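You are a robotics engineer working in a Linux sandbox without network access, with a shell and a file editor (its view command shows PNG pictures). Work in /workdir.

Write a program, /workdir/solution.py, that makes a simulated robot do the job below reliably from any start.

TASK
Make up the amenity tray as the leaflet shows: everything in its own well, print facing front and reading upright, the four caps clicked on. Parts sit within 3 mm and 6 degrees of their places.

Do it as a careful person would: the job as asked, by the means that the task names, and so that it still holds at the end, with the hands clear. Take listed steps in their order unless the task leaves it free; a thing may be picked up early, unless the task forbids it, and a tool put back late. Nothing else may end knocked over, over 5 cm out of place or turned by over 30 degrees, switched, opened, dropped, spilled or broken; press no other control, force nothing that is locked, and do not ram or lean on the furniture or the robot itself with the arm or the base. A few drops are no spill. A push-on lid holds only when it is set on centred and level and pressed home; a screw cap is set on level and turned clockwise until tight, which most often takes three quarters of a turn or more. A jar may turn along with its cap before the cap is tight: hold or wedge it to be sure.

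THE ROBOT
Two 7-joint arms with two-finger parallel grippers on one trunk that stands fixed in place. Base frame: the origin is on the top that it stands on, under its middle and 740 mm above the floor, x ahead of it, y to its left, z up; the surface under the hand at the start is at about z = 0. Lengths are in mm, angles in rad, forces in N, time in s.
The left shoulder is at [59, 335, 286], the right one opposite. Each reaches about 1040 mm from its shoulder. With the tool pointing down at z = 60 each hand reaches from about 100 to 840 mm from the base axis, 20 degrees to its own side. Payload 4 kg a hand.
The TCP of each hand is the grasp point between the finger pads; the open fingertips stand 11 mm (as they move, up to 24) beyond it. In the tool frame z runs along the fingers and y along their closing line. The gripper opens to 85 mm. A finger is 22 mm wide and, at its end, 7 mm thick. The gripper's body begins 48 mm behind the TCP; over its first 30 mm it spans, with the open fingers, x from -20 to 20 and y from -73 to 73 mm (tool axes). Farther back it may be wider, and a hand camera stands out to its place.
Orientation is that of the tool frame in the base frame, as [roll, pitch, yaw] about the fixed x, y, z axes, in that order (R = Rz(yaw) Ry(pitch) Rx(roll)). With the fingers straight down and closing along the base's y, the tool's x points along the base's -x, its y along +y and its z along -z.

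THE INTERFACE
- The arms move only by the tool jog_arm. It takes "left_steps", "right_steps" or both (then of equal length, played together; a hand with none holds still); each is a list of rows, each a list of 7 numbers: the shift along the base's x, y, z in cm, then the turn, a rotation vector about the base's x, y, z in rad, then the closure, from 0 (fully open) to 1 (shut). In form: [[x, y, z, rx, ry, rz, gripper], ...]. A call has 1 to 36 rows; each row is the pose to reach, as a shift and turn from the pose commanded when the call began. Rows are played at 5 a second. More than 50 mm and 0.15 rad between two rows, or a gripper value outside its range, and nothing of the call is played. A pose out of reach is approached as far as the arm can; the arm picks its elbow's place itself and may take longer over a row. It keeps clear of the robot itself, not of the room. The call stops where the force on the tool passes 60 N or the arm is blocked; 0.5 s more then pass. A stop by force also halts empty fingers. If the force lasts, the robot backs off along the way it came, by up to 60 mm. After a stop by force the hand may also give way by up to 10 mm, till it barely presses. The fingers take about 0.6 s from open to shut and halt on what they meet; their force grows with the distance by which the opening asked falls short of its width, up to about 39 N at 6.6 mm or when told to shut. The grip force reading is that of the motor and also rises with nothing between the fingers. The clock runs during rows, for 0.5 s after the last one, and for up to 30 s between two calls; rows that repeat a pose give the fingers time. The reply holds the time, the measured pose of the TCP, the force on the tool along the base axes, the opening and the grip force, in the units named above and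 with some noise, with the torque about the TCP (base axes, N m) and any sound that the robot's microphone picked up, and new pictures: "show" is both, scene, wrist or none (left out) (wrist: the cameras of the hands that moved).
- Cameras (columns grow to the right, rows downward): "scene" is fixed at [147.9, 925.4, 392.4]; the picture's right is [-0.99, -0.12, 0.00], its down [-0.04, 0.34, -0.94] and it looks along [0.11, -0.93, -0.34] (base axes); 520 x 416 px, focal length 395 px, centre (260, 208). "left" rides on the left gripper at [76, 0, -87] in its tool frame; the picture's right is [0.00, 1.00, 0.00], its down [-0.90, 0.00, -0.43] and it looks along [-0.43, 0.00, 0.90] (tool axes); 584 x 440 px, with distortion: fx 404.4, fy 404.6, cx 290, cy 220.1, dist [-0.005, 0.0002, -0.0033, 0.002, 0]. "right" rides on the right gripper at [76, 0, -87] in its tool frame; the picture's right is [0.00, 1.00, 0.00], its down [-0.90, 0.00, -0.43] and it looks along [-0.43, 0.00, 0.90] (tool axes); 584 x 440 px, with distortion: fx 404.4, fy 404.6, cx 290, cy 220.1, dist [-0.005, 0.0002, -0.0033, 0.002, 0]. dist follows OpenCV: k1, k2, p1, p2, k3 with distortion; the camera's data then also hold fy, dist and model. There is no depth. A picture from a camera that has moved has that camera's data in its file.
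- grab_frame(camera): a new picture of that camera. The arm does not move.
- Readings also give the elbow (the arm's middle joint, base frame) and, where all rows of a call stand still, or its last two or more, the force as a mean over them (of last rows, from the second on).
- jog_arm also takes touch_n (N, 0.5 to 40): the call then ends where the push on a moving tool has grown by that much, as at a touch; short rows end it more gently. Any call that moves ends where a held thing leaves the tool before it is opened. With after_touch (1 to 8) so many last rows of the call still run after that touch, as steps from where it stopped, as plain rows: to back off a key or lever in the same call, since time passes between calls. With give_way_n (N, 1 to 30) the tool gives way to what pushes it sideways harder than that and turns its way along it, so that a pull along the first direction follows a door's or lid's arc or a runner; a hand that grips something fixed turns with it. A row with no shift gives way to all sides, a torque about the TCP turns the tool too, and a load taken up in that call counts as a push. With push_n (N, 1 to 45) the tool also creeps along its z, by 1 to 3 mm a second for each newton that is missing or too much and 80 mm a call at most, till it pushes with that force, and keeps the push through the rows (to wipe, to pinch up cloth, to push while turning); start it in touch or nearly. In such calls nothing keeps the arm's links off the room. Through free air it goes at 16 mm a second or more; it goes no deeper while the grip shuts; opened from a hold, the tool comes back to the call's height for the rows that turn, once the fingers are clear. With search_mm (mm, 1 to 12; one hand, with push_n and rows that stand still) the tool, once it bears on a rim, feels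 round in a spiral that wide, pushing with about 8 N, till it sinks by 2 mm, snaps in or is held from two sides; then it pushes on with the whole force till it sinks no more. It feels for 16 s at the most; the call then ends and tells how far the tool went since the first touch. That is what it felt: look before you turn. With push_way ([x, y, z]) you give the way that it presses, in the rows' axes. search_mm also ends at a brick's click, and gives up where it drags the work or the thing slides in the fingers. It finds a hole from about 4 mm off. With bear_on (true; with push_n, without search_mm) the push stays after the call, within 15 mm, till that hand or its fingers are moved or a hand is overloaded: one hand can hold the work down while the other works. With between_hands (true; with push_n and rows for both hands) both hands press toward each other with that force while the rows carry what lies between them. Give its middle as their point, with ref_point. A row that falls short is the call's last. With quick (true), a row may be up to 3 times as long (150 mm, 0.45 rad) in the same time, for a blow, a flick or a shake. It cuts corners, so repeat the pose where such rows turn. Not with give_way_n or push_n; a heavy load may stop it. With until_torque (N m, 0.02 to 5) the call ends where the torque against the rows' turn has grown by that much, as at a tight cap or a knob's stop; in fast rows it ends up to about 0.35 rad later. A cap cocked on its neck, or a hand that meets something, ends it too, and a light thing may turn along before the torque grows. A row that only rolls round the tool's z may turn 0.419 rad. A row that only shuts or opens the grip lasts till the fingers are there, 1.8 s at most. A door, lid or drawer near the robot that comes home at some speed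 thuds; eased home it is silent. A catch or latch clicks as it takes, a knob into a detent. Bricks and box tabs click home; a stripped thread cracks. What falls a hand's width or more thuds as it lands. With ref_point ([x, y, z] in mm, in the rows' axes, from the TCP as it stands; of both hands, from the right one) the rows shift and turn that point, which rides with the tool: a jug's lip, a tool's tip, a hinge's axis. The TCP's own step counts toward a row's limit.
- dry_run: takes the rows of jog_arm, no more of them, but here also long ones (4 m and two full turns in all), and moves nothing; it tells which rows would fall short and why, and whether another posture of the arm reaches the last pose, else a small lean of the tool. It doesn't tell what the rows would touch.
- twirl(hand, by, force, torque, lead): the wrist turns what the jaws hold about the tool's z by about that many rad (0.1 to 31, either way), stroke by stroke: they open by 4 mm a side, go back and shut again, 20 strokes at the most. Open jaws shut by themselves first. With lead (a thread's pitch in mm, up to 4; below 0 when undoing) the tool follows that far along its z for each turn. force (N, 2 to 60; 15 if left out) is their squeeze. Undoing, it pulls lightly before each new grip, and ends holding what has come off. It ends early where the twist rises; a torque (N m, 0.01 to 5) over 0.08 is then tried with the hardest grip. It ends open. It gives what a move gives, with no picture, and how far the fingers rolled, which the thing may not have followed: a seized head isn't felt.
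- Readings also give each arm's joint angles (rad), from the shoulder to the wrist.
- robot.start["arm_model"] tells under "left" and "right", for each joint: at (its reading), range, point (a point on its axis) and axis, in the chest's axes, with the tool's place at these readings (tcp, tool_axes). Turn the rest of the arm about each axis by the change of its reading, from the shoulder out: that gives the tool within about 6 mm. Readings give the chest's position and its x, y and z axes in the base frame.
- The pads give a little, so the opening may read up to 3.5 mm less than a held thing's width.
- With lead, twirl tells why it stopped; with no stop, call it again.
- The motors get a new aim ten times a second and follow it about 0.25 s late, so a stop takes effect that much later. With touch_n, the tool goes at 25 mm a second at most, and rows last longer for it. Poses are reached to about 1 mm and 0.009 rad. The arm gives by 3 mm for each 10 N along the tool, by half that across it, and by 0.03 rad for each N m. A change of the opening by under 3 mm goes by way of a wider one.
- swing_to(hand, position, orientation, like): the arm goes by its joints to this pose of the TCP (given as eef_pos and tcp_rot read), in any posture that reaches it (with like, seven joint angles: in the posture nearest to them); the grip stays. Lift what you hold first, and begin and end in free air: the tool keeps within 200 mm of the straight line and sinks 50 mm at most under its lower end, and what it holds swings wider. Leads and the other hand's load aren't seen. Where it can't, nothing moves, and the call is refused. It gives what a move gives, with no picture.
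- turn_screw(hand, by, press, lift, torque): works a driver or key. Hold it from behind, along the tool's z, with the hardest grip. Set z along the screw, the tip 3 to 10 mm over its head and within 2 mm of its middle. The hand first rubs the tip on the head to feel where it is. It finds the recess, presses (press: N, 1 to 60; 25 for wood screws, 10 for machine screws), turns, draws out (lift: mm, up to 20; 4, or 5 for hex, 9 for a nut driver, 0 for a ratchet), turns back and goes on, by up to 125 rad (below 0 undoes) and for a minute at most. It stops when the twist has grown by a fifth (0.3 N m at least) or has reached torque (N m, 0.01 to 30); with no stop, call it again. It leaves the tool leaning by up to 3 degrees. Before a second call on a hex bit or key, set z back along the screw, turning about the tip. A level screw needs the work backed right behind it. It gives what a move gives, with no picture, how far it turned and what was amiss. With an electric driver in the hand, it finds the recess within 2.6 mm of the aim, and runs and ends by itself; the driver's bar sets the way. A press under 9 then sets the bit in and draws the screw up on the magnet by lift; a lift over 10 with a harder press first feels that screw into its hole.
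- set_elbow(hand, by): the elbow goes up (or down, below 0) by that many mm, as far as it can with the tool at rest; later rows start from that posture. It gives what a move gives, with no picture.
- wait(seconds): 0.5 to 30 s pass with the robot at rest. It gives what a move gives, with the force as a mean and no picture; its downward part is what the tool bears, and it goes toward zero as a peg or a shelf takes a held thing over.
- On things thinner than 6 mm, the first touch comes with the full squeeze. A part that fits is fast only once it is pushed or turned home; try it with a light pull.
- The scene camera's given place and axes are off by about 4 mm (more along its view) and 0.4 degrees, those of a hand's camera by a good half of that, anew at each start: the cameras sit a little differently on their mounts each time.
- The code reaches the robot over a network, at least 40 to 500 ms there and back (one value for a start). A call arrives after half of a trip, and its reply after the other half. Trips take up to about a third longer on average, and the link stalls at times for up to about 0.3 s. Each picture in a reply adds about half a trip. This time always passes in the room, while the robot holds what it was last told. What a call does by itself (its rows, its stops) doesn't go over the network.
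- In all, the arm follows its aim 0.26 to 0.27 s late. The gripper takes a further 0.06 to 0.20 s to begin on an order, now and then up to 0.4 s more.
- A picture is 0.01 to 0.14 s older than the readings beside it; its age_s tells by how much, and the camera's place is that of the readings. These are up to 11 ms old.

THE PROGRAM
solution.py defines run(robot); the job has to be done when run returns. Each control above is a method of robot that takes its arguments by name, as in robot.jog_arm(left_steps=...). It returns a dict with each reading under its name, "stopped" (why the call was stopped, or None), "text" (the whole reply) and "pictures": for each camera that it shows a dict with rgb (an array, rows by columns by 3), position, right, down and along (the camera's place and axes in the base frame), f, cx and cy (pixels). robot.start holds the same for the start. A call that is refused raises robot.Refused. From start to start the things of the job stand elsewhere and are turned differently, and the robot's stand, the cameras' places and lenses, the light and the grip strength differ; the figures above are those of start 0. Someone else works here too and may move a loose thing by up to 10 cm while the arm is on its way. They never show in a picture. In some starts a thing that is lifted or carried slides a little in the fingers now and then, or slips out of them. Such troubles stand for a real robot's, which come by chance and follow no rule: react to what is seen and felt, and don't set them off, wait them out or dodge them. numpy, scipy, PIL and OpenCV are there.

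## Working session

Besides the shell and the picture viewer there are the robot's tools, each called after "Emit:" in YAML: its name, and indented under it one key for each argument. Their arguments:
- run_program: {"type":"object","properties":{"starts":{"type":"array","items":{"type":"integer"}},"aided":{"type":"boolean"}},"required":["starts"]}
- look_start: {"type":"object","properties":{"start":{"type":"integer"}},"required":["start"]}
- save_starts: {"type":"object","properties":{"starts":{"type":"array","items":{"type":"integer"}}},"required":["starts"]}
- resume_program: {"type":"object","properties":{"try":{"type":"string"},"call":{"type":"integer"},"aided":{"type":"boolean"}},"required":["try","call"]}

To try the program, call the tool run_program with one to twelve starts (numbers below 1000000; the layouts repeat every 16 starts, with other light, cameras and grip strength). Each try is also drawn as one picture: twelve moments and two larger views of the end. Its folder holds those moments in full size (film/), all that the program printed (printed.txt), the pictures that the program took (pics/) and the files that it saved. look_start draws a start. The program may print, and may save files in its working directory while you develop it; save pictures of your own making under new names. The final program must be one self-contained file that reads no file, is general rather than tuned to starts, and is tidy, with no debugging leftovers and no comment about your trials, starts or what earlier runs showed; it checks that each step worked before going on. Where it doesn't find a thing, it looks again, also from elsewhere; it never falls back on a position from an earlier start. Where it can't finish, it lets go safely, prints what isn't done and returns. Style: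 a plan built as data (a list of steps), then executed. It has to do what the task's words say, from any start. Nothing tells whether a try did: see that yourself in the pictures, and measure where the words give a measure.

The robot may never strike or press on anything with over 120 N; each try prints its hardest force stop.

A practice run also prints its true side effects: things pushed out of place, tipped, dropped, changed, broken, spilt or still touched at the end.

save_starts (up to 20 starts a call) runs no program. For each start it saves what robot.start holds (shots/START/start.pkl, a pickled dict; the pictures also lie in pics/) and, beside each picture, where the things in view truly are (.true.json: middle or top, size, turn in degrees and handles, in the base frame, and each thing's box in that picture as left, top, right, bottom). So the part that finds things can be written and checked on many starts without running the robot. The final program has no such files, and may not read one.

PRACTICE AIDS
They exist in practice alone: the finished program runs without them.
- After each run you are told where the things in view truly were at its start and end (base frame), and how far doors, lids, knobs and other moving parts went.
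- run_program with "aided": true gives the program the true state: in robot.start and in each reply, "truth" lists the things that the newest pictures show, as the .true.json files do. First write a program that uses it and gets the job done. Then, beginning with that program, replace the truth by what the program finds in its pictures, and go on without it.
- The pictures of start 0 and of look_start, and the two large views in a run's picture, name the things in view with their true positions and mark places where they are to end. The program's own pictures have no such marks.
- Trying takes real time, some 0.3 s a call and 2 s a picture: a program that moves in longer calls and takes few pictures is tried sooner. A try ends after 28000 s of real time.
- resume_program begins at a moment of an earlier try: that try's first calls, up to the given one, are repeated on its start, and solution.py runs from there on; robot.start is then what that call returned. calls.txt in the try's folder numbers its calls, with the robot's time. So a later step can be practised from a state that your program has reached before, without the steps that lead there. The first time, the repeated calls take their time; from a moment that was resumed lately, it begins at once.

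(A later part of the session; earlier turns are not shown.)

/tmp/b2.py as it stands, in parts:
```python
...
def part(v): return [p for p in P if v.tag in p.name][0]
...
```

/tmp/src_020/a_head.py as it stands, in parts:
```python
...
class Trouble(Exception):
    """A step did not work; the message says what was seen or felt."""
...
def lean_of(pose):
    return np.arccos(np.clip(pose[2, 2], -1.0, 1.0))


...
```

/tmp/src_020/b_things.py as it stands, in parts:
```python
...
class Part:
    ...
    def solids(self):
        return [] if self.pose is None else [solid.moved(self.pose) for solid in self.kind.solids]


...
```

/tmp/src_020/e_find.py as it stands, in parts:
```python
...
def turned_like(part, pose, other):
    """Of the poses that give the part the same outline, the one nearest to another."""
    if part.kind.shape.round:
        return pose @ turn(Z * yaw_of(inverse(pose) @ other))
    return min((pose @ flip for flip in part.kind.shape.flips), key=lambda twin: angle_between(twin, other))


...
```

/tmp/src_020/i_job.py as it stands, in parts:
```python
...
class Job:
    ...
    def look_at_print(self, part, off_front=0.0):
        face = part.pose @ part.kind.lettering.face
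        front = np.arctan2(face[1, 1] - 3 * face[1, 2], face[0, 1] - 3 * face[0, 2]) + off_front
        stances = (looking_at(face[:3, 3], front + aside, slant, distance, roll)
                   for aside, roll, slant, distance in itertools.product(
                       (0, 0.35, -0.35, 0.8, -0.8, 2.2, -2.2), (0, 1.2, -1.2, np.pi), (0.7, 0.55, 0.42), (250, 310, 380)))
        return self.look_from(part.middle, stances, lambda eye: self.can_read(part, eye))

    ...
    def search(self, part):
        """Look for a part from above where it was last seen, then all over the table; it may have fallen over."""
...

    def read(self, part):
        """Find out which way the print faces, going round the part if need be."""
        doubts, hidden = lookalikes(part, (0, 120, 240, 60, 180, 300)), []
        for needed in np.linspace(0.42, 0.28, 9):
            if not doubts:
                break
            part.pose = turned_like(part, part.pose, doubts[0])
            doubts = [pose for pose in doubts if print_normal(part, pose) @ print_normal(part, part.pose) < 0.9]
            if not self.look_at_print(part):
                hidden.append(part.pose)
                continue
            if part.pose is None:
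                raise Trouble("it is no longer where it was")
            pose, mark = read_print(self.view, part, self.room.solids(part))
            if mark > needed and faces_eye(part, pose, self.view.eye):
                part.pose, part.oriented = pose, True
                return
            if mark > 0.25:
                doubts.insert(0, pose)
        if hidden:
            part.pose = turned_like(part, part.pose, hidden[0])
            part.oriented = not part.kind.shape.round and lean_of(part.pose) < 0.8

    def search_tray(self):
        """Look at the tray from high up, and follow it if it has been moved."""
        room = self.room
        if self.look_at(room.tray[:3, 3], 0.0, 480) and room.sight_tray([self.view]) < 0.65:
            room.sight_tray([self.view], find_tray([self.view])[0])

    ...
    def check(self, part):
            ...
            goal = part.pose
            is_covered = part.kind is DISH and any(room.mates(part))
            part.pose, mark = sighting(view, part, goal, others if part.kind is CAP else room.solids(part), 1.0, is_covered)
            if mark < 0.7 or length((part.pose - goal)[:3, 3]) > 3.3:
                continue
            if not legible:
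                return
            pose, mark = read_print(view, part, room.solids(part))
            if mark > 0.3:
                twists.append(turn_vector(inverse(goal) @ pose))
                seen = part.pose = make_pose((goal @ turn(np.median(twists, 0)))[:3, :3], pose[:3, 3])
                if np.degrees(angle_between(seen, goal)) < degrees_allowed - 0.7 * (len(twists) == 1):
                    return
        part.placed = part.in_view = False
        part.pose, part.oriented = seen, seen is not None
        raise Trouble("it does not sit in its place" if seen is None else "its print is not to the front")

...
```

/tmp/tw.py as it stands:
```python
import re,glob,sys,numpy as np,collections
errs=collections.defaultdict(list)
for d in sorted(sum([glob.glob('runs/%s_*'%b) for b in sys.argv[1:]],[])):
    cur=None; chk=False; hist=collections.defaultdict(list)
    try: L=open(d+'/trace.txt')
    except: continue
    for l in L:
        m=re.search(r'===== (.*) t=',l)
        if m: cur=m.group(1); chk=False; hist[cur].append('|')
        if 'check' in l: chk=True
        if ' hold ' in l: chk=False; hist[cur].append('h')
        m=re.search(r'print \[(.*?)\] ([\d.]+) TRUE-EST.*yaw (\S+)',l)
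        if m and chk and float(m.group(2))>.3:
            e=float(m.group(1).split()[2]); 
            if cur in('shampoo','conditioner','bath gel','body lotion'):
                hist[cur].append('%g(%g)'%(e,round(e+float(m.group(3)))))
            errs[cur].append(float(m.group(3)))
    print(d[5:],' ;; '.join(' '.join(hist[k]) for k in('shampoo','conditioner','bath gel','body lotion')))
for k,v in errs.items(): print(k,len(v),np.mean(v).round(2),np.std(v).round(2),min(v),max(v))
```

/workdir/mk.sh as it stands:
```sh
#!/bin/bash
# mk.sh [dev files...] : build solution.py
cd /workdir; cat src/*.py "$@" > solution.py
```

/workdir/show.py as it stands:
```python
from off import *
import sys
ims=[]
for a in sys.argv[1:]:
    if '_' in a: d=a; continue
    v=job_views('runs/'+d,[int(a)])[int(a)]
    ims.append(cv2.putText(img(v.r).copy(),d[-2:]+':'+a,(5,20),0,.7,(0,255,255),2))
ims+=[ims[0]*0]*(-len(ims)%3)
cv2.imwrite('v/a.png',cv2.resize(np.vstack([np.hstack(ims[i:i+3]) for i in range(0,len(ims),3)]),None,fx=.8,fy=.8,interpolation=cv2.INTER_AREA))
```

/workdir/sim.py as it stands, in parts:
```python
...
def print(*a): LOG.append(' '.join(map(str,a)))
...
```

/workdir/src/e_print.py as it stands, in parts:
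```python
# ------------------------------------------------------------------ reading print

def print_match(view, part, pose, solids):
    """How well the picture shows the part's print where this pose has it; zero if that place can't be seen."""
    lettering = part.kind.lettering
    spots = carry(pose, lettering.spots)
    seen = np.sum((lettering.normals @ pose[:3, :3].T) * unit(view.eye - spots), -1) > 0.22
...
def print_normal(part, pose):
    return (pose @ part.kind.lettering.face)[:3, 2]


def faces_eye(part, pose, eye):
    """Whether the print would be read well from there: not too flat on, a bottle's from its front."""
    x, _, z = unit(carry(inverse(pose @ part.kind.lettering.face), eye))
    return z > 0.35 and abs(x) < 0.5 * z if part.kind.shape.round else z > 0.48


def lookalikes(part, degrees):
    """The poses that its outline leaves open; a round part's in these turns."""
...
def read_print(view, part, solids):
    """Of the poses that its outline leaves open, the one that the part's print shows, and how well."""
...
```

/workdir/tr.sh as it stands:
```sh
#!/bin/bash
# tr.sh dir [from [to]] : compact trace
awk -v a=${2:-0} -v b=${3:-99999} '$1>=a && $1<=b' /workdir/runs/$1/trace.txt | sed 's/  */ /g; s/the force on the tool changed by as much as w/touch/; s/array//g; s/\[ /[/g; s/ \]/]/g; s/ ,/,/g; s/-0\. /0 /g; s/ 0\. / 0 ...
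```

```bash
cd /workdir && ./tr.sh 020_start53 68 162 | grep -v " tray\|sight3\|sight1.5" | cut -c1-170; echo;  ./tr.sh 020_start53 400 520 | grep -v " tray" | cut -c1-170
```

```text
 69 22 move {'push_n': 6, 'touch_n': 2.5} [0.07 -0.36 -0.15 -0.03 0.07 -0.2] w 29.70 touch 
 72 23 check
 75 24 sight1.0 [379.22 121.02 6. 0 0 -90.02] moved [-0.79 0.34 0.] mark 1.28 sup 0.90 TRUE-EST [-1.2 0 0.] yaw 1.0 tilt 0
 75 24 print [0. 0 0.5] 0.83 TRUE-EST [-1.2 0 0.] yaw 0.5 tilt 0
 75 24 ===== conditioner t=167.1
 77 25 print [0. 0 16.] 0.02 TRUE-EST [-0.8 0.1 0.] yaw -146.0 tilt 0
 80 26 print [0. 0 58.5] 0.12 TRUE-EST [-1.3 -0.6 0.] yaw 51.5 tilt 0
 82 27 print [0. 0 -10.5] 0.78 TRUE-EST [-0.5 -0.7 0.] yaw 0.5 tilt 0
 82 27 hold ('left', 30, ([192., 427., 53., -23., -10., -129.]), ([379., 79., 59., -16., -16., -89.]))
 92 30 load [-0.77 0.12 1.65 0.06 1.07 -0.] sup 0.54 w 29.20 TRUE-EST [0.2 -0.2 -12.5] yaw 11.0 tilt 1
 96 30 move {'push_n': 6, 'touch_n': 2.5} [0.29 -0.37 13.04 -0.03 -0.01 -0.05] w 29.20 touch 
 97 30 move {'push_n': 3, 'search_mm': 3} [-1.45 -1.14 13.29 -0.13 -0.53 1.16] w 29.20 
 100 31 load [-0.52 0.04 -0.14 0.04 0.72 -0.] sup 0.38 w 29.20 TRUE-EST [0 -0.1 -12.8] yaw 11.7 tilt 1
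 103 31 move {'push_n': 6, 'touch_n': 2.5} [-0.15 -0.2 13.16 0.02 0.07 -0.21] w 29.20 touch 
 104 31 move {'push_n': 3, 'search_mm': 4} [0.05 -1.44 12.83 1.31 -0.5 0.83] w 29.20 
 107 32 load [0.38 0.44 -0.86 0.02 -0.54 0.] sup 0.40 w 29.20 TRUE-EST [0. -0.7 -11.8] yaw 11.7 tilt 1
 110 32 move {'push_n': 6, 'touch_n': 2.5} [0.5 0.2 11.84 0.04 0.05 0.14] w 29.20 touch 
 111 32 move {'push_n': 3, 'search_mm': 5} [0.86 -1.07 11.96 -0.61 0.96 0.41] w 29.20 it sank and bears again, or is held from two 
 114 33 load [0.82 -0.18 1.02 -0.02 -0.97 -0.] sup 0.56 w 29.20 TRUE-EST [-0.5 0.4 -12.5] yaw 11.0 tilt 1
 118 33 move {'push_n': 6, 'touch_n': 2.5} [-0.37 -0.35 12.75 0.02 0.17 0.03] w 29.20 touch 
 119 33 move {'push_n': 3, 'search_mm': 6} [-0.08 1.28 12.72 -0.74 0.51 0.21] w 29.20 it sank and bears again, or is held from two 
 120 33 PRINT conditioner: it does not go in
 123 34 load [-1.91 -0.92 -8.01 -0.07 2.21 0.] sup 0.41 w 29.20 TRUE-EST [-1.1 0.5 -4.6] yaw 10.8 tilt 0
 128 34 move {'push_n': 6, 'touch_n': 2.5} [-461.63 65.58 -0.87 0.14 0.19 179.68] w 29.20 touch 
 137 37 hold ('left', 30, ([445., 538., 54., 0., -0., -120.]), ([380., 75., 60., 0., 0., 60.]))
 148 40 load [-0.26 1.19 0.28 0.41 0.78 0.] sup 0.70 w 29.60 TRUE-EST [-0.9 0.7 -1.6] yaw 8.0 tilt 0
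 151 40 move {'push_n': 6, 'touch_n': 2.5} [0.26 -0.84 1.78 -0.01 0.1 -0.] w 29.60 touch 
 154 41 check
 156 42 sight1.0 [378.97 73.84 6. 0 0 -90.02] moved [0.21 -0.09 0.] mark 1.33 sup 0.93 TRUE-EST [-1. 0.2 0.] yaw 8.0 tilt 0
 156 42 print [0. 0 8.5] 0.84 TRUE-EST [-1. 0.2 0.] yaw -0.5 tilt 0
 158 43 sight1.0 [379.17 73.9 6. 0 0 -90.03] moved [0.08 -0.02 0.] mark 1.33 sup 0.93 TRUE-EST [-1.2 0.1 0.] yaw 8.0 tilt 0
 158 43 print [0. 0 8.5] 0.85 TRUE-EST [-1.2 0.1 0.] yaw -0.5 tilt 0
 160 44 sight1.0 [378.76 73.62 6. 0 0 -90.04] moved [0.23 -0.18 0.] mark 1.33 sup 0.93 TRUE-EST [-0.8 0.4 0.] yaw 8.0 tilt 0
 160 44 print [0. 0 9.] 0.83 TRUE-EST [-0.8 0.4 0.] yaw -1.0 tilt 0
 160 44 PRINT conditioner: its print is not to the front
 160 44 hold ('left', 30, ([379., 74., 60., 0., 0., 68.]), ([379., 74., 60., 0., 0., 60.]))

 401 98 check
 401 98 sight1.0 [369.55 -205.85 6. 0 0 -89.87] moved [0.43 0.28 0.] mark 1.09 sup 0.96 TRUE-EST [1.5 -1.1 0.5] yaw 175.9 tilt 0
 401 98 ===== blue dental kit t=857.4
 406 99 sight3.0 [556.25 370.53 0 0 0 -106.81] moved [0.76 -0.42 -0.15] mark 2.00 sup 1.00 TRUE-EST [-1.3 0.5 -0.] yaw -0.2 tilt 0
 406 99 print [0. 0 0.] 0.74 TRUE-EST [-1.3 0.5 -0.] yaw -0.2 tilt 0
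 406 99 hold ('left', 24, ([560., 381., 39., 9., 7., -107.]), ([309., 62., 45., 8., 8., -90.]))
 408 100 sight3.0 [555.83 370.9 0 0 0 -106.71] moved [-0.23 -0.51 0.1] mark 1.91 sup 0.96 TRUE-EST [-0.8 0.1 -0.] yaw -0.3 tilt 0
 413 101 sight1.5 moved [0.17 -0.38 -0.19] mark 0.00 sup 0.94 TRUE-EST [-0.4 0.2 -0.] yaw -0.1 tilt 0
 417 102 move {'show': 'wrist'} [-85.59 66.95 102.48 0.09 0.11 -5.11] w 19.20 the held thing left the tool; the commanded p thud
 417 102 PRINT blue dental kit: stopped in row 11 (left hand): the held thing left the tool; the commanded pose is now the measured one
 423 104 sight [469.67 291.89 0 0 0 -99.8] moved [1.91 -1.37 0.2] mark 1.95 sup 0.98 TRUE-EST [0.3 0.1 -1.] yaw -0.2 tilt 90
 423 104 sight3.0 [469.54 291.83 0 0 0 -99.69] moved [0.08 -0.12 0.1] mark 1.93 sup 0.96 TRUE-EST [0.5 0.2 -1.] yaw -0.3 tilt 90
 425 105 sight3.0 [470.33 292.27 0 0 0 -100.2] moved [-0.57 0.7 -0.5] mark 1.78 sup 0.89 TRUE-EST [-0.3 -0.3 -1.] yaw 0.2 tilt 90
 427 106 sight3.0 [471.39 292.07 0 0 0 -100.05] moved [0.01 1.08 0.14] mark 1.21 sup 0.61 TRUE-EST [-1.4 -0.1 -1.] yaw 0.1 tilt 90
 429 107 sight3.0 [470.5 291.66 0 0 0 -100.07] moved [0.55 -0.8 -0.01] mark 1.61 sup 0.81 TRUE-EST [-0.5 0.3 -1.] yaw 0.1 tilt 90
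 429 107 tumbled 3 [470. 292. 13.] sup 0.74 (([458., 294., 12., 74., 62., 62.]), np.float64(0.0)) TRUE-EST [-0.4 0.1 -0.] yaw -179.9 tilt 90
 431 108 sight3.0 [471.19 291.84 -1. 0 0 79.78] moved [0.07 -0.81 -0.15] mark 1.42 sup 0.71 TRUE-EST [-1.2 0.2 -0.] yaw -179.8 tilt 90
 431 108 print [90. 0 0.] 0.31 TRUE-EST [-1.2 0.2 1.] yaw -179.8 tilt 90
 433 109 sight3.0 [457.34 294.5 12. 73.71 61.88 61.88] moved [0.16 0 0.] mark 1.56 sup 0.78 TRUE-EST [-0.1 -0.2 -0.] yaw 180.0 tilt 90
 433 109 sight [472.76 293.32 0 0 0 -99.96] moved [-2.13 2.45 0.04] mark 1.22 sup 0.61 TRUE-EST [-2.8 -1.3 -1.] yaw -0.0 tilt 90
 433 109 print [0. 0 0.] 0.30 TRUE-EST [-0.1 -0.2 -0.] yaw 180.0 tilt 90
 435 110 sight3.0 [457.43 294.4 12. 73.7 61.9 61.9] moved [-0.09 0 0.] mark 1.59 sup 0.80 TRUE-EST [-0.2 -0.2 -0.] yaw 179.9 tilt 90
 435 110 sight [472.28 290.32 0 0 0 -100.05] moved [0.74 2.14 -0.05] mark 1.11 sup 0.55 TRUE-EST [-2.3 1.7 -1.] yaw 0.1 tilt 90
 435 110 print [0. 0 0.] 0.31 TRUE-EST [-0.2 -0.2 -0.] yaw 179.9 tilt 90
 437 111 sight3.0 [457.47 294.4 12. 73.7 61.9 61.9] moved [0.01 0 0.] mark 1.55 sup 0.78 TRUE-EST [-0.3 -0.2 -0.] yaw 179.9 tilt 90
 437 111 sight [472.34 290.31 0 0 0 -100.02] moved [0.84 2.2 -0.02] mark 1.11 sup 0.56 TRUE-EST [-2.3 1.7 -1.] yaw 0.0 tilt 90
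 437 111 print [0. 0 180.] 0.31 TRUE-EST [-0.3 -0.2 -0.] yaw -0.1 tilt 90
 439 112 sight3.0 [457.4 294.32 12. -64.28 76.56 -76.56] moved [0.09 0 -0.] mark 1.56 sup 0.78 TRUE-EST [-0.2 -0.1 -0.] yaw -0.0 tilt 90
 439 112 sight [472.36 290.09 0 0 0 -100.] moved [0.91 2.37 0.] mark 1.20 sup 0.60 TRUE-EST [-2.4 1.9 -1.] yaw -0.0 tilt 90
 439 112 print [0. 0 180.] 0.29 TRUE-EST [-0.2 -0.1 -0.] yaw 180.0 tilt 90
 441 113 sight3.0 [457.41 294.32 12. 73.73 61.84 61.84] moved [0.01 0 -0.] mark 1.53 sup 0.77 TRUE-EST [-0.2 -0.1 -0.] yaw -180.0 tilt 90
 441 113 sight [472.36 290.05 0 0 0 -100.08] moved [0.95 2.37 -0.08] mark 1.22 sup 0.61 TRUE-EST [-2.4 2. -1.] yaw 0.1 tilt 90
 441 113 print [0. 0 180.] 0.30 TRUE-EST [-0.2 -0.1 -0.] yaw 0.0 tilt 90
 443 114 sight3.0 [457.44 294.31 12. -64.23 76.62 -76.62] moved [0.01 0 -0.] mark 1.56 sup 0.78 TRUE-EST [-0.2 0 -0.] yaw 0.1 tilt 90
 443 114 print [0. 0 180.] 0.28 TRUE-EST [-0.2 0 -0.] yaw -179.9 tilt 90
 445 115 sight3.0 [457.5 294.49 12. 73.7 61.91 61.91] moved [0.19 0 0.] mark 1.54 sup 0.77 TRUE-EST [-0.3 -0.2 -0.] yaw 179.9 tilt 90
 445 115 sight [472.97 293.38 0 0 0 -100.] moved [-2.22 2.41 0.] mark 1.26 sup 0.63 TRUE-EST [-3. -1.4 -1.] yaw -0.0 tilt 90
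 445 115 print [0. 0 0.] 0.29 TRUE-EST [-0.3 -0.2 -0.] yaw 179.9 tilt 90
 447 116 sight3.0 [457.46 294.5 12. 73.7 61.9 61.9] moved [0. 0 -0.] mark 1.55 sup 0.78 TRUE-EST [-0.3 -0.3 -0.] yaw 179.9 tilt 90
 447 116 sight [472.37 290.22 0 0 0 -100.] moved [1.02 2.52 0.] mark 1.24 sup 0.62 TRUE-EST [-2.4 1.8 -1.] yaw -0.0 tilt 90
 447 116 print [0. 0 0.] 0.29 TRUE-EST [-0.3 -0.3 -0.] yaw 179.9 tilt 90
 447 116 hold None
 447 116 hold None
 451 116 move {'touch_n': 2} [467.3 290.5 47.8 -0.2 -0.08 45.13] w 0.20 touch 
 452 116 move {'push_n': 4} [507.9 291.2 47.6 -0.2 -0.08 45.13] w 0.20 
 452 116 PRINT blue dental kit: it was drawn aside for a hold
 457 118 sight [504.72 294.17 0 0 0 -101.33] moved [0.94 -1.03 -1.33] mark 2.00 sup 1.00 TRUE-EST [-0.7 -1.2 -1.] yaw 0.3 tilt 90
 457 118 sight3.0 [504.71 294.14 0 0 0 -101.33] moved [0.03 -0.01 -0.] mark 2.00 sup 1.00 TRUE-EST [-0.7 -1.1 -1.] yaw 0.3 tilt 90
 459 119 sight3.0 [504.51 294.04 0 0 0 -101.3] moved [0.15 -0.17 0.03] mark 1.81 sup 0.91 TRUE-EST [-0.5 -1. -1.] yaw 0.3 tilt 90
 461 120 sight3.0 [505.85 293.6 0 0 0 -101.08] moved [0.16 1.4 0.22] mark 1.30 sup 0.65 TRUE-EST [-1.9 -0.6 -1.] yaw 0.1 tilt 90
 463 121 sight3.0 [504.73 293.54 0 0 0 -101.18] moved [0.28 -1.09 -0.1] mark 1.60 sup 0.80 TRUE-EST [-0.7 -0.5 -1.] yaw 0.2 tilt 90
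 463 121 tumbled 3 [505. 294. 13.] sup 0.69 (([517., 291., 12., 64., -77., -77.]), np.float64(0.0)) TRUE-EST [-0.7 -0.6 -0.] yaw 0.1 tilt 90
 465 122 sight3.0 [504.86 293.27 -1. 0 0 -101.27] moved [0.27 0.26 -0.12] mark 2.00 sup 1.00 TRUE-EST [-0.9 -0.3 -0.] yaw 0.3 tilt 90
 465 122 print [90. 0 0.] 0.75 TRUE-EST [-0.9 -0.3 1.] yaw 0.3 tilt 90
 465 122 hold ('left', 26, ([508., 309., 39., -34., 42., 73.]), ([456., 452., 101., 16., -38., 43.]))
 468 123 sight3.0 [517.78 290.69 11. 63.61 -77.46 -77.46] moved [0. 0 -0.] mark 1.95 sup 0.98 TRUE-EST [-1. -0.2 1.] yaw 0.2 tilt 90
 468 123 sight [504.94 292.71 0 0 0 -101.24] moved [0.75 -0.44 -1.24] mark 1.81 sup 0.91 TRUE-EST [-0.9 0.3 -1.] yaw 0.2 tilt 90
 468 123 sight [504.94 292.71 0 0 0 -101.24] moved [-5.88 -3.72 -1.24] mark 1.81 sup 0.91 TRUE-EST [-0.9 0.3 -1.] yaw 0.2 tilt 90
 468 123 sight [504.94 292.71 0 0 0 -101.24] moved [7.2 2.75 -1.24] mark 1.81 sup 0.91 TRUE-EST [-0.9 0.3 -1.] yaw 0.2 tilt 90
 472 124 sight1.5 moved [0.35 0 -0.] mark 0.00 sup 0.93 TRUE-EST [-0.8 0.1 1.] yaw 0.1 tilt 90
 476 125 load [0.68 -0.02 -0.96 0.02 0.11 0.04] sup 0.90 w 25.50 TRUE-EST [-2.5 -0.7 0.7] yaw -178.0 tilt 90
 481 125 move {'push_n': 6, 'touch_n': 2.5} [-412.22 176.67 78.72 100.58 41.84 -101.08] w 25.50 touch 
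 484 126 sight3.0 [485.43 462.65 85. -100.29 42.4 100.29] moved [0. -0.06 0.] mark 2.00 sup 1.00 TRUE-EST [-2.4 -1. 0.] yaw 0.8 tilt 90
 484 126 hold ('left', 24, ([458., 491., 110., -69., 29., 119.]), ([309., 76., 46., -24., -24., -88.]))
 487 127 sight3.0 [484.06 462.85 85. -100.77 41.85 100.77] moved [0. 0.84 -0.] mark 1.99 sup 1.00 TRUE-EST [-0.9 -1.1 0.] yaw 0.1 tilt 90
 492 128 sight1.5 moved [0. 0.01 0.] mark 0.00 sup 0.87 TRUE-EST [-1.3 -0.7 0.] yaw 0.2 tilt 90
 496 129 load [0.17 0.35 -1.36 0.02 -0.48 0.37] sup 1.00 w 23.80 TRUE-EST [-0.2 1.5 1.] yaw -0.3 tilt 1
 504 129 move {'push_n': 6, 'touch_n': 2.5} [0.48 0.01 5.04 0.04 -0.09 0.02] w 23.80 touch 
 505 129 move {'push_n': 3, 'search_mm': 3} [0.26 1.73 -1.1 0.55 -0.21 0.6] w 23.80 
 508 130 check
 508 130 sight1.0 [310.29 51.34 6. 0 0 -90.05] moved [-0.73 0.69 -0.12] mark 1.97 sup 0.99 TRUE-EST [-0.3 -0.3 0.] yaw 0.1 tilt 0
 508 130 print [0. 0 0.] 0.84 TRUE-EST [-0.3 -0.3 0.] yaw 0.1 tilt 0
 508 130 ===== white dental kit t=1093.5
 510 131 sight3.0 [387.96 245.59 0 0 0 -133.58] moved [0.74 0.3 -0.17] mark 1.93 sup 0.96 TRUE-EST [-1. 0.4 -0.] yaw 0.6 tilt 0
 510 131 print [0. 0 0.] 0.71 TRUE-EST [-1. 0.4 -0.] yaw 0.6 tilt 0
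 510 131 hold ('left', 24, ([398., 256., 38., -0., -0., -134.]), ([258., 66., 44., 0., 0., -90.]))
 512 132 sight3.0 [387.5 245.76 0 0 0 -133.43] moved [0.19 -0.44 0.15] mark 1.96 sup 0.98 TRUE-EST [-0.5 0.2 -0.] yaw 0.4 tilt 0
 516 133 sight1.5 moved [-0.45 -0.31 -0.05] mark 0.00 sup 0.93 TRUE-EST [-0.6 -0.3 -0.] yaw 0.5 tilt 0
 520 134 load [0.15 0.24 -1.45 -0.01 0.46 0.05] sup 0.89 w 23.90 TRUE-EST [-0.3 -0.1 1.2] yaw 0.4 tilt 1
```

```bash
cd /workdir && python show.py 020_start53 108 109 110 122 020_start52 23 020_start53 30
```

```text
(no output)
```

View /workdir/v/a.png

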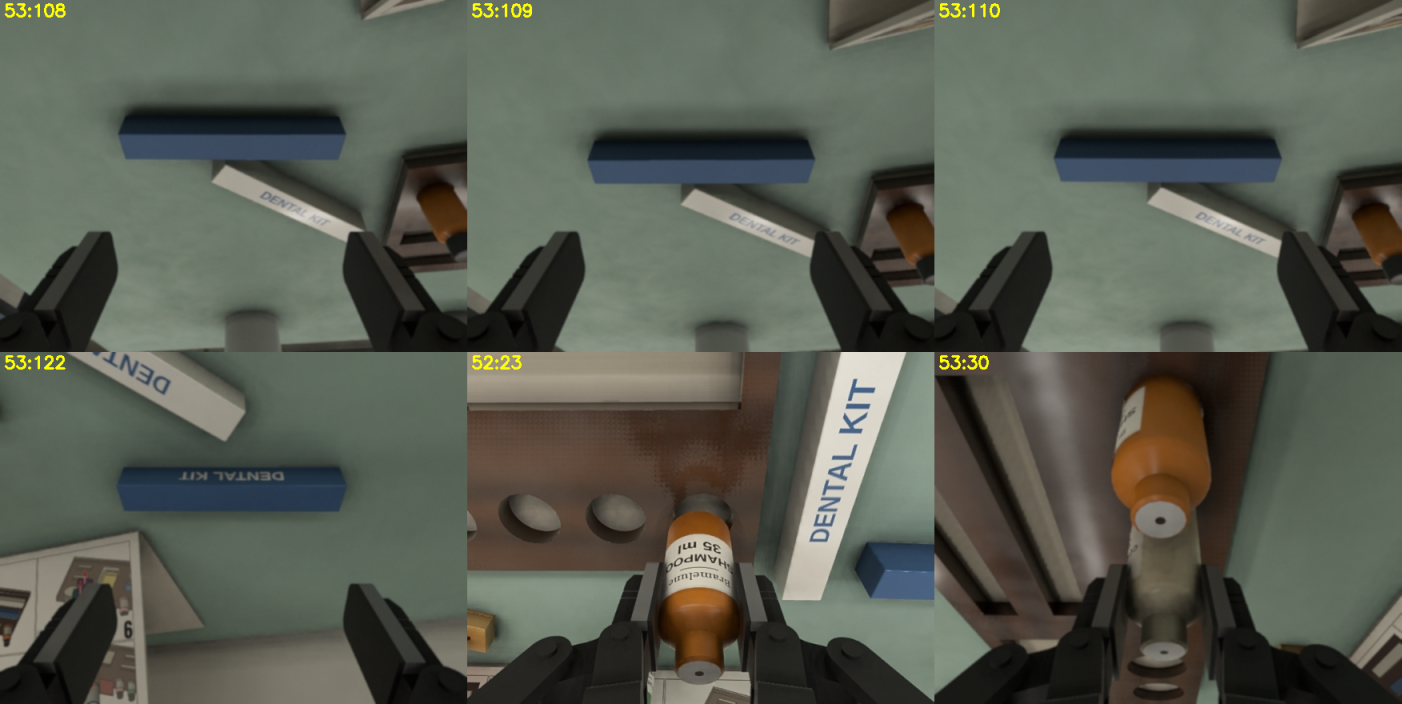

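```bash
cd /workdir && cat > /tmp/pm.py <<'E'
import re,glob,sys,numpy as np,collections
good=collections.defaultdict(list); bad=collections.defaultdict(list)
for d in sorted(sum([glob.glob('runs/%s_*'%b) for b in sys.argv[1:]],[])):
    cur=None; chk=False
    try: L=open(d+'/trace.txt')
    except: continue
    for l in L:
        m=re.search(r'===== (.*) t=',l)
        if m: cur=m.group(1); chk=False
        if 'check' in l: chk=True
        if ' hold ' in l or 'PRINT' in l: chk=False
        m=re.search(r'print \[(.*?)\] ([\d.]+) TRUE-EST.*yaw (\S+) tilt (\d+)',l)
        if m:
            k='bottle' if cur in('shampoo','conditioner','bath gel','body lotion') else cur
            if abs(float(m.group(3)))<4 and int(m.group(4))<10: good[k,chk].append((float(m.group(2)),d[6:8]+'_'+d[-2:]+':'+l.split()[1]))
            elif abs(float(m.group(3)))>10: bad[k].append((float(m.group(2)),d[6:8]+'_'+d[-2:]+':'+l.split()[1]))
for k,v in sorted(good.items()): print('good',k,len(v),*['%.2f@%s'%x for x in sorted(v)[:7]])
for k,v in sorted(bad.items()): print('bad',k,len(v),*['%.2f@%s'%x for x in sorted(v)[::-1][:7]])
E
python /tmp/pm.py 012 017 019 020
```

```text
good ('blue dental kit', False) 32 0.71@12_26:79 0.71@12_30:81 0.72@12_18:78 0.72@12_21:78 0.72@17_35:122 0.72@17_37:86 0.72@20_58:82
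good ('blue dental kit', True) 52 0.66@12_27:82 0.68@20_53:158 0.70@20_58:127 0.71@17_35:126 0.73@20_50:130 0.74@20_58:86 0.75@12_19:87
good ('bottle', False) 240 0.57@19_47:19 0.68@20_58:42 0.71@12_30:20 0.73@12_21:41 0.73@12_26:41 0.74@17_36:26 0.75@20_53:57
good ('bottle', True) 328 0.44@20_51:120 0.66@20_51:119 0.72@20_51:111 0.76@17_35:154 0.76@20_51:121 0.77@12_25:111 0.78@12_17:264
good ('cotton pads box', False) 34 0.50@17_36:125 0.52@20_50:151 0.53@12_25:104 0.53@12_27:107 0.53@20_55:119 0.54@20_58:114 0.55@20_48:108
good ('cotton pads box', True) 44 0.51@12_19:113 0.51@17_35:152 0.51@17_36:241 0.52@17_35:298 0.52@17_36:130 0.52@20_51:109 0.53@12_27:114
good ('shower cap box', False) 38 0.60@19_44:83 0.61@17_36:119 0.63@12_25:97 0.63@19_44:74 0.64@20_55:112 0.64@20_58:108 0.65@19_45:94
good ('shower cap box', True) 53 0.61@19_44:106 0.63@19_44:88 0.64@12_19:107 0.64@17_35:146 0.64@20_56:102 0.65@12_16:108 0.65@19_45:102
good ('welcome card', False) 44 0.00@17_33:63 0.72@17_32:93 0.78@19_44:32 0.79@12_16:64 0.81@12_21:64 0.81@12_25:63 0.81@19_40:29
good ('welcome card', True) 57 0.82@17_39:106 0.82@19_43:59 0.82@20_48:122 0.82@20_56:71 0.83@12_30:70 0.83@17_37:159 0.83@19_43:87
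good ('white dental kit', False) 55 0.26@19_42:117 0.26@19_42:118 0.26@19_42:124 0.27@19_42:119 0.27@19_42:120 0.27@19_42:121 0.27@19_42:122
good ('white dental kit', True) 64 0.64@19_44:105 0.65@12_16:88 0.69@17_32:117 0.69@19_44:72 0.69@19_45:101 0.69@20_53:158 0.69@20_58:127
bad blue dental kit 7 0.31@20_53:110 0.31@20_53:108 0.30@20_53:109 0.29@20_53:116 0.29@20_53:115 0.29@20_53:112 0.28@20_53:114
bad bottle 123 0.66@17_36:25 0.65@12_18:41 0.64@20_54:18 0.64@17_38:18 0.63@20_52:36 0.62@12_28:18 0.61@17_34:41
bad cotton pads box 11 0.18@12_25:103 0.16@20_55:118 0.14@12_27:106 0.13@20_57:102 0.12@17_39:149 0.09@20_59:106 0.09@12_23:106
bad shower cap box 26 0.64@19_46:221 0.28@19_46:220 0.22@19_43:81 0.20@12_27:100 0.19@19_44:82 0.19@19_43:73 0.18@17_33:127
bad welcome card 37 0.19@17_33:70 0.19@17_33:66 0.18@17_33:71 0.18@17_33:68 0.18@17_33:67 0.17@17_33:69 0.17@17_33:65
bad white dental kit 57 0.80@19_40:200 0.80@19_40:161 0.80@19_40:144 0.80@19_40:134 0.78@19_40:190 0.78@19_40:114 0.77@19_46:88
```

```bash
cd /workdir && cat ed.py; cat > e.py <<'E'
import re
f='src/i_job.py'; s=open(f).read()
a=s.index('    def read(self, part):'); b=s.index('    def search_tray')
s=s[:a]+'''    def read(self, part):
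        """Find out which way the print faces, going round the part if need be."""
        doubts, hidden, best, best_mark = lookalikes(part, (0, 120, 240, 60, 180, 300)), [], None, LEGIBLE
        for _ in range(9):
            if not doubts or best_mark > 1.25 * LEGIBLE:
                break
            part.pose = turned_like(part, part.pose, doubts[0])
            doubts = [pose for pose in doubts if print_normal(part, pose) @ print_normal(part, part.pose) < 0.9]
            if not self.look_at_print(part):
                hidden.append(part.pose)
                continue
            if part.pose is None:
                raise Trouble("it is no longer where it was")
            pose, mark = read_print(self.view, part, self.room.solids(part))
            is_head_on = faces_eye(part, pose, self.view.eye)
            if is_head_on and mark > best_mark:
                best, best_mark = pose, mark
            elif not is_head_on and mark > 0.7 * LEGIBLE:
                doubts.insert(0, pose)
        if best is not None:
            part.pose, part.oriented = best, True
        elif hidden:
            part.pose = turned_like(part, part.pose, hidden[0])
            part.oriented = not part.kind.shape.round and lean_of(part.pose) < 0.8

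'''+s[b:]
s=s.replace("            if mark > 0.3:\n                twists","            if mark > LEGIBLE:\n                twists")
open(f,'w').write(s)
f='src/e_print.py'; s=open(f).read()
s=s.replace("reading print\n\ndef print_match","reading print\n\nLEGIBLE = 0.35  # the least match that counts as print\n\n\ndef print_match")
open(f,'w').write(s)
E
python e.py; diff -r /tmp/src_020 src | grep -c .; ./tr.sh 020_start55 145 215 | grep -v " tray\|sight" | cut -c1-150;  ./tr.sh 020_start58 380 440 | grep -v " tray\|sight" | cut -c1-150; ./tr.sh 020_start58 | grep "=====" | awk '{printf "%s ",$NF}'
```

```text
def sub(f,*pairs):
    import glob
    f=(glob.glob('/workdir/src/'+f+'*') or [f])[0]
    s=open(f).read()
    for a,b in zip(pairs[::2],pairs[1::2]):
        assert s.count(a)==1,(f,a,s.count(a))
        s=s.replace(a,b)
    open(f,'w').write(s)
def between(f,a,b,new):
    import glob
    f=(glob.glob('/workdir/src/'+f+'*') or [f])[0]
    s=open(f).read(); assert s.count(a)==1,(f,a,s.count(a)); i=s.index(a); j=s.index(b,i+1) if b else len(s)
    open(f,'w').write(s[:i]+new+s[j:])
43
 150 45 move {'show': 'wrist'} [-3.89 -5.17 105.14 -0.22 -0.79 1.4] w 18.40 the held thing left the tool; the commanded p thud
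 150 45 PRINT body lotion: stopped in row 25 (left hand): the held thing left the tool; the commanded pose is now the measured one
 161 50 tumbled 3 [326. 2. 18.] sup 0.85 (([361., 13., 33., 79., -51., -51.]), np.float64(18.0)) TRUE-EST [0.6 0.3 -0.] yaw -179.9 tilt 90
 161 50 hold ('right', 30, ([315., -4., 50., -6., -42., 29.]), ([459., 307., 49., 70., 9., -151.]))
 179 53 load [0.48 -0.63 -0.51 0.01 -0.01 0.01] sup 0.86 w 29.50 TRUE-EST [-0.7 0 0.] yaw -136.0 tilt 0
 183 53 move {'push_n': 6, 'touch_n': 2.5} [-403.58 60.1 -5.99 -0.35 -0.01 -178.77] w 29.50 touch 
 190 55 print [0 0 60.] 0.00 TRUE-EST [0.9 0.3 -0.] yaw 163.0 tilt 0
 192 56 print [0 0 58.] 0.34 TRUE-EST [0.2 1. 0.] yaw 45.0 tilt 0
 194 57 print [0. 0 48.] 0.82 TRUE-EST [-0.4 0.7 -0.] yaw -3.0 tilt 0
 197 58 print [0 0 -2.] 0.84 TRUE-EST [-0.2 0.3 -0.] yaw -1.0 tilt 0
 197 58 hold ('left', 30, ([475., 312., 54., -0., 0., 104.]), ([406., -91., 60., 0., 0., 59.]))
 208 61 load [-0.18 0.23 0.41 0.02 0.1 0.] sup 0.84 w 29.30 TRUE-EST [-0.3 -0.1 -0.3] yaw -0.5 tilt 1
 212 61 move {'push_n': 6, 'touch_n': 2.5} [0.25 0.07 0.51 0.1 0.05 -0.17] w 29.30 touch 
 215 62 check
 385 89 move {'show': 'wrist'} [-169.71 27.02 102.13 0.16 -0.35 -92.65] w 19.40 the held thing left the tool; the commanded p thud
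 385 89 PRINT white dental kit: stopped in row 18 (left hand): the held thing left the tool; the commanded pose is now the measured one
 396 94 tumbled 3 [366. 29. 13.] sup 0.94 (([366., 29., 0., 0., -0., -50.]), np.float64(0.0)) TRUE-EST [0.5 0.7 -0.] yaw -179.9 tilt 0
 399 95 print [0. 0 180.] 0.71 TRUE-EST [0.4 0.6 -0.] yaw 0.0 tilt 0
 399 95 hold ('right', 24, ([378., 15., 39., 11., -5., 130.]), ([267., -161., 45., -9., -7., -106.]))
 402 95 UNWIND [-0.115, 0.204, 0.838, 1.616, -0.155, 1.386, 2.218] [-0.764, 0.173, 0.03, 1.593, -0.005, 1.372, 2.033] None
 415 98 load [0.62 0.04 4.43 -0.01 -0.6 -0.03] sup 0.69 w 23.40 TRUE-EST [-0.4 -0.7 -4.6] yaw -0.2 tilt 1
 421 98 move {'push_n': 6, 'touch_n': 2.5} [0.13 -0.23 4.2 -0.39 -0.2 0.1] w 23.40 touch 
 422 98 move {'push_n': 3, 'search_mm': 3} [0.27 -1.47 3.55 -0.1 -0.03 0.67] w 23.40 it sank and bears again, or is held from two 
 425 99 check
 425 99 print [0. 0 0.] 0.76 TRUE-EST [-1.6 0.4 0.] yaw 0.2 tilt 0
 425 99 ===== soap dish t=1047.2
 425 99 hold ('right', 76, ([96., -471., 31., -0., 40., 1.]), ([245., -328., 37., -26., 34., 71.]))
 435 102 load [1.99 0.71 -1.02 0.03 -0.71 0.12] sup 1.00 w 76.40 TRUE-EST [-0.2 0.6 1.2] yaw -0.4 tilt 0
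t=120.0 t=190.3 t=268.0 t=333.2 t=458.0 t=511.7 t=560.8 t=657.8 t=704.9 t=758.5 t=811.3 t=847.0 t=914.9 t=1047.2 t=1092.1 t=1140.4 t=1203.9 t=1277.1 t=1295.3 t=1295.3 t=1300.9 t=1300.9 t=1300.9 t=1300.9 t=1300.9 t=1300.9 t=1300.9 t=1300.9 t=1313.8 t=1323.4 t=1323.4 t=1323.4 t=1323.4 t=1341.6 
```

```bash
cd /workdir && ./mk.sh dev_common.py dev_job.py && python -c "import ast;ast.parse(open('solution.py').read())" && cp -r src /tmp/src_021
```

```text
(no output)
```

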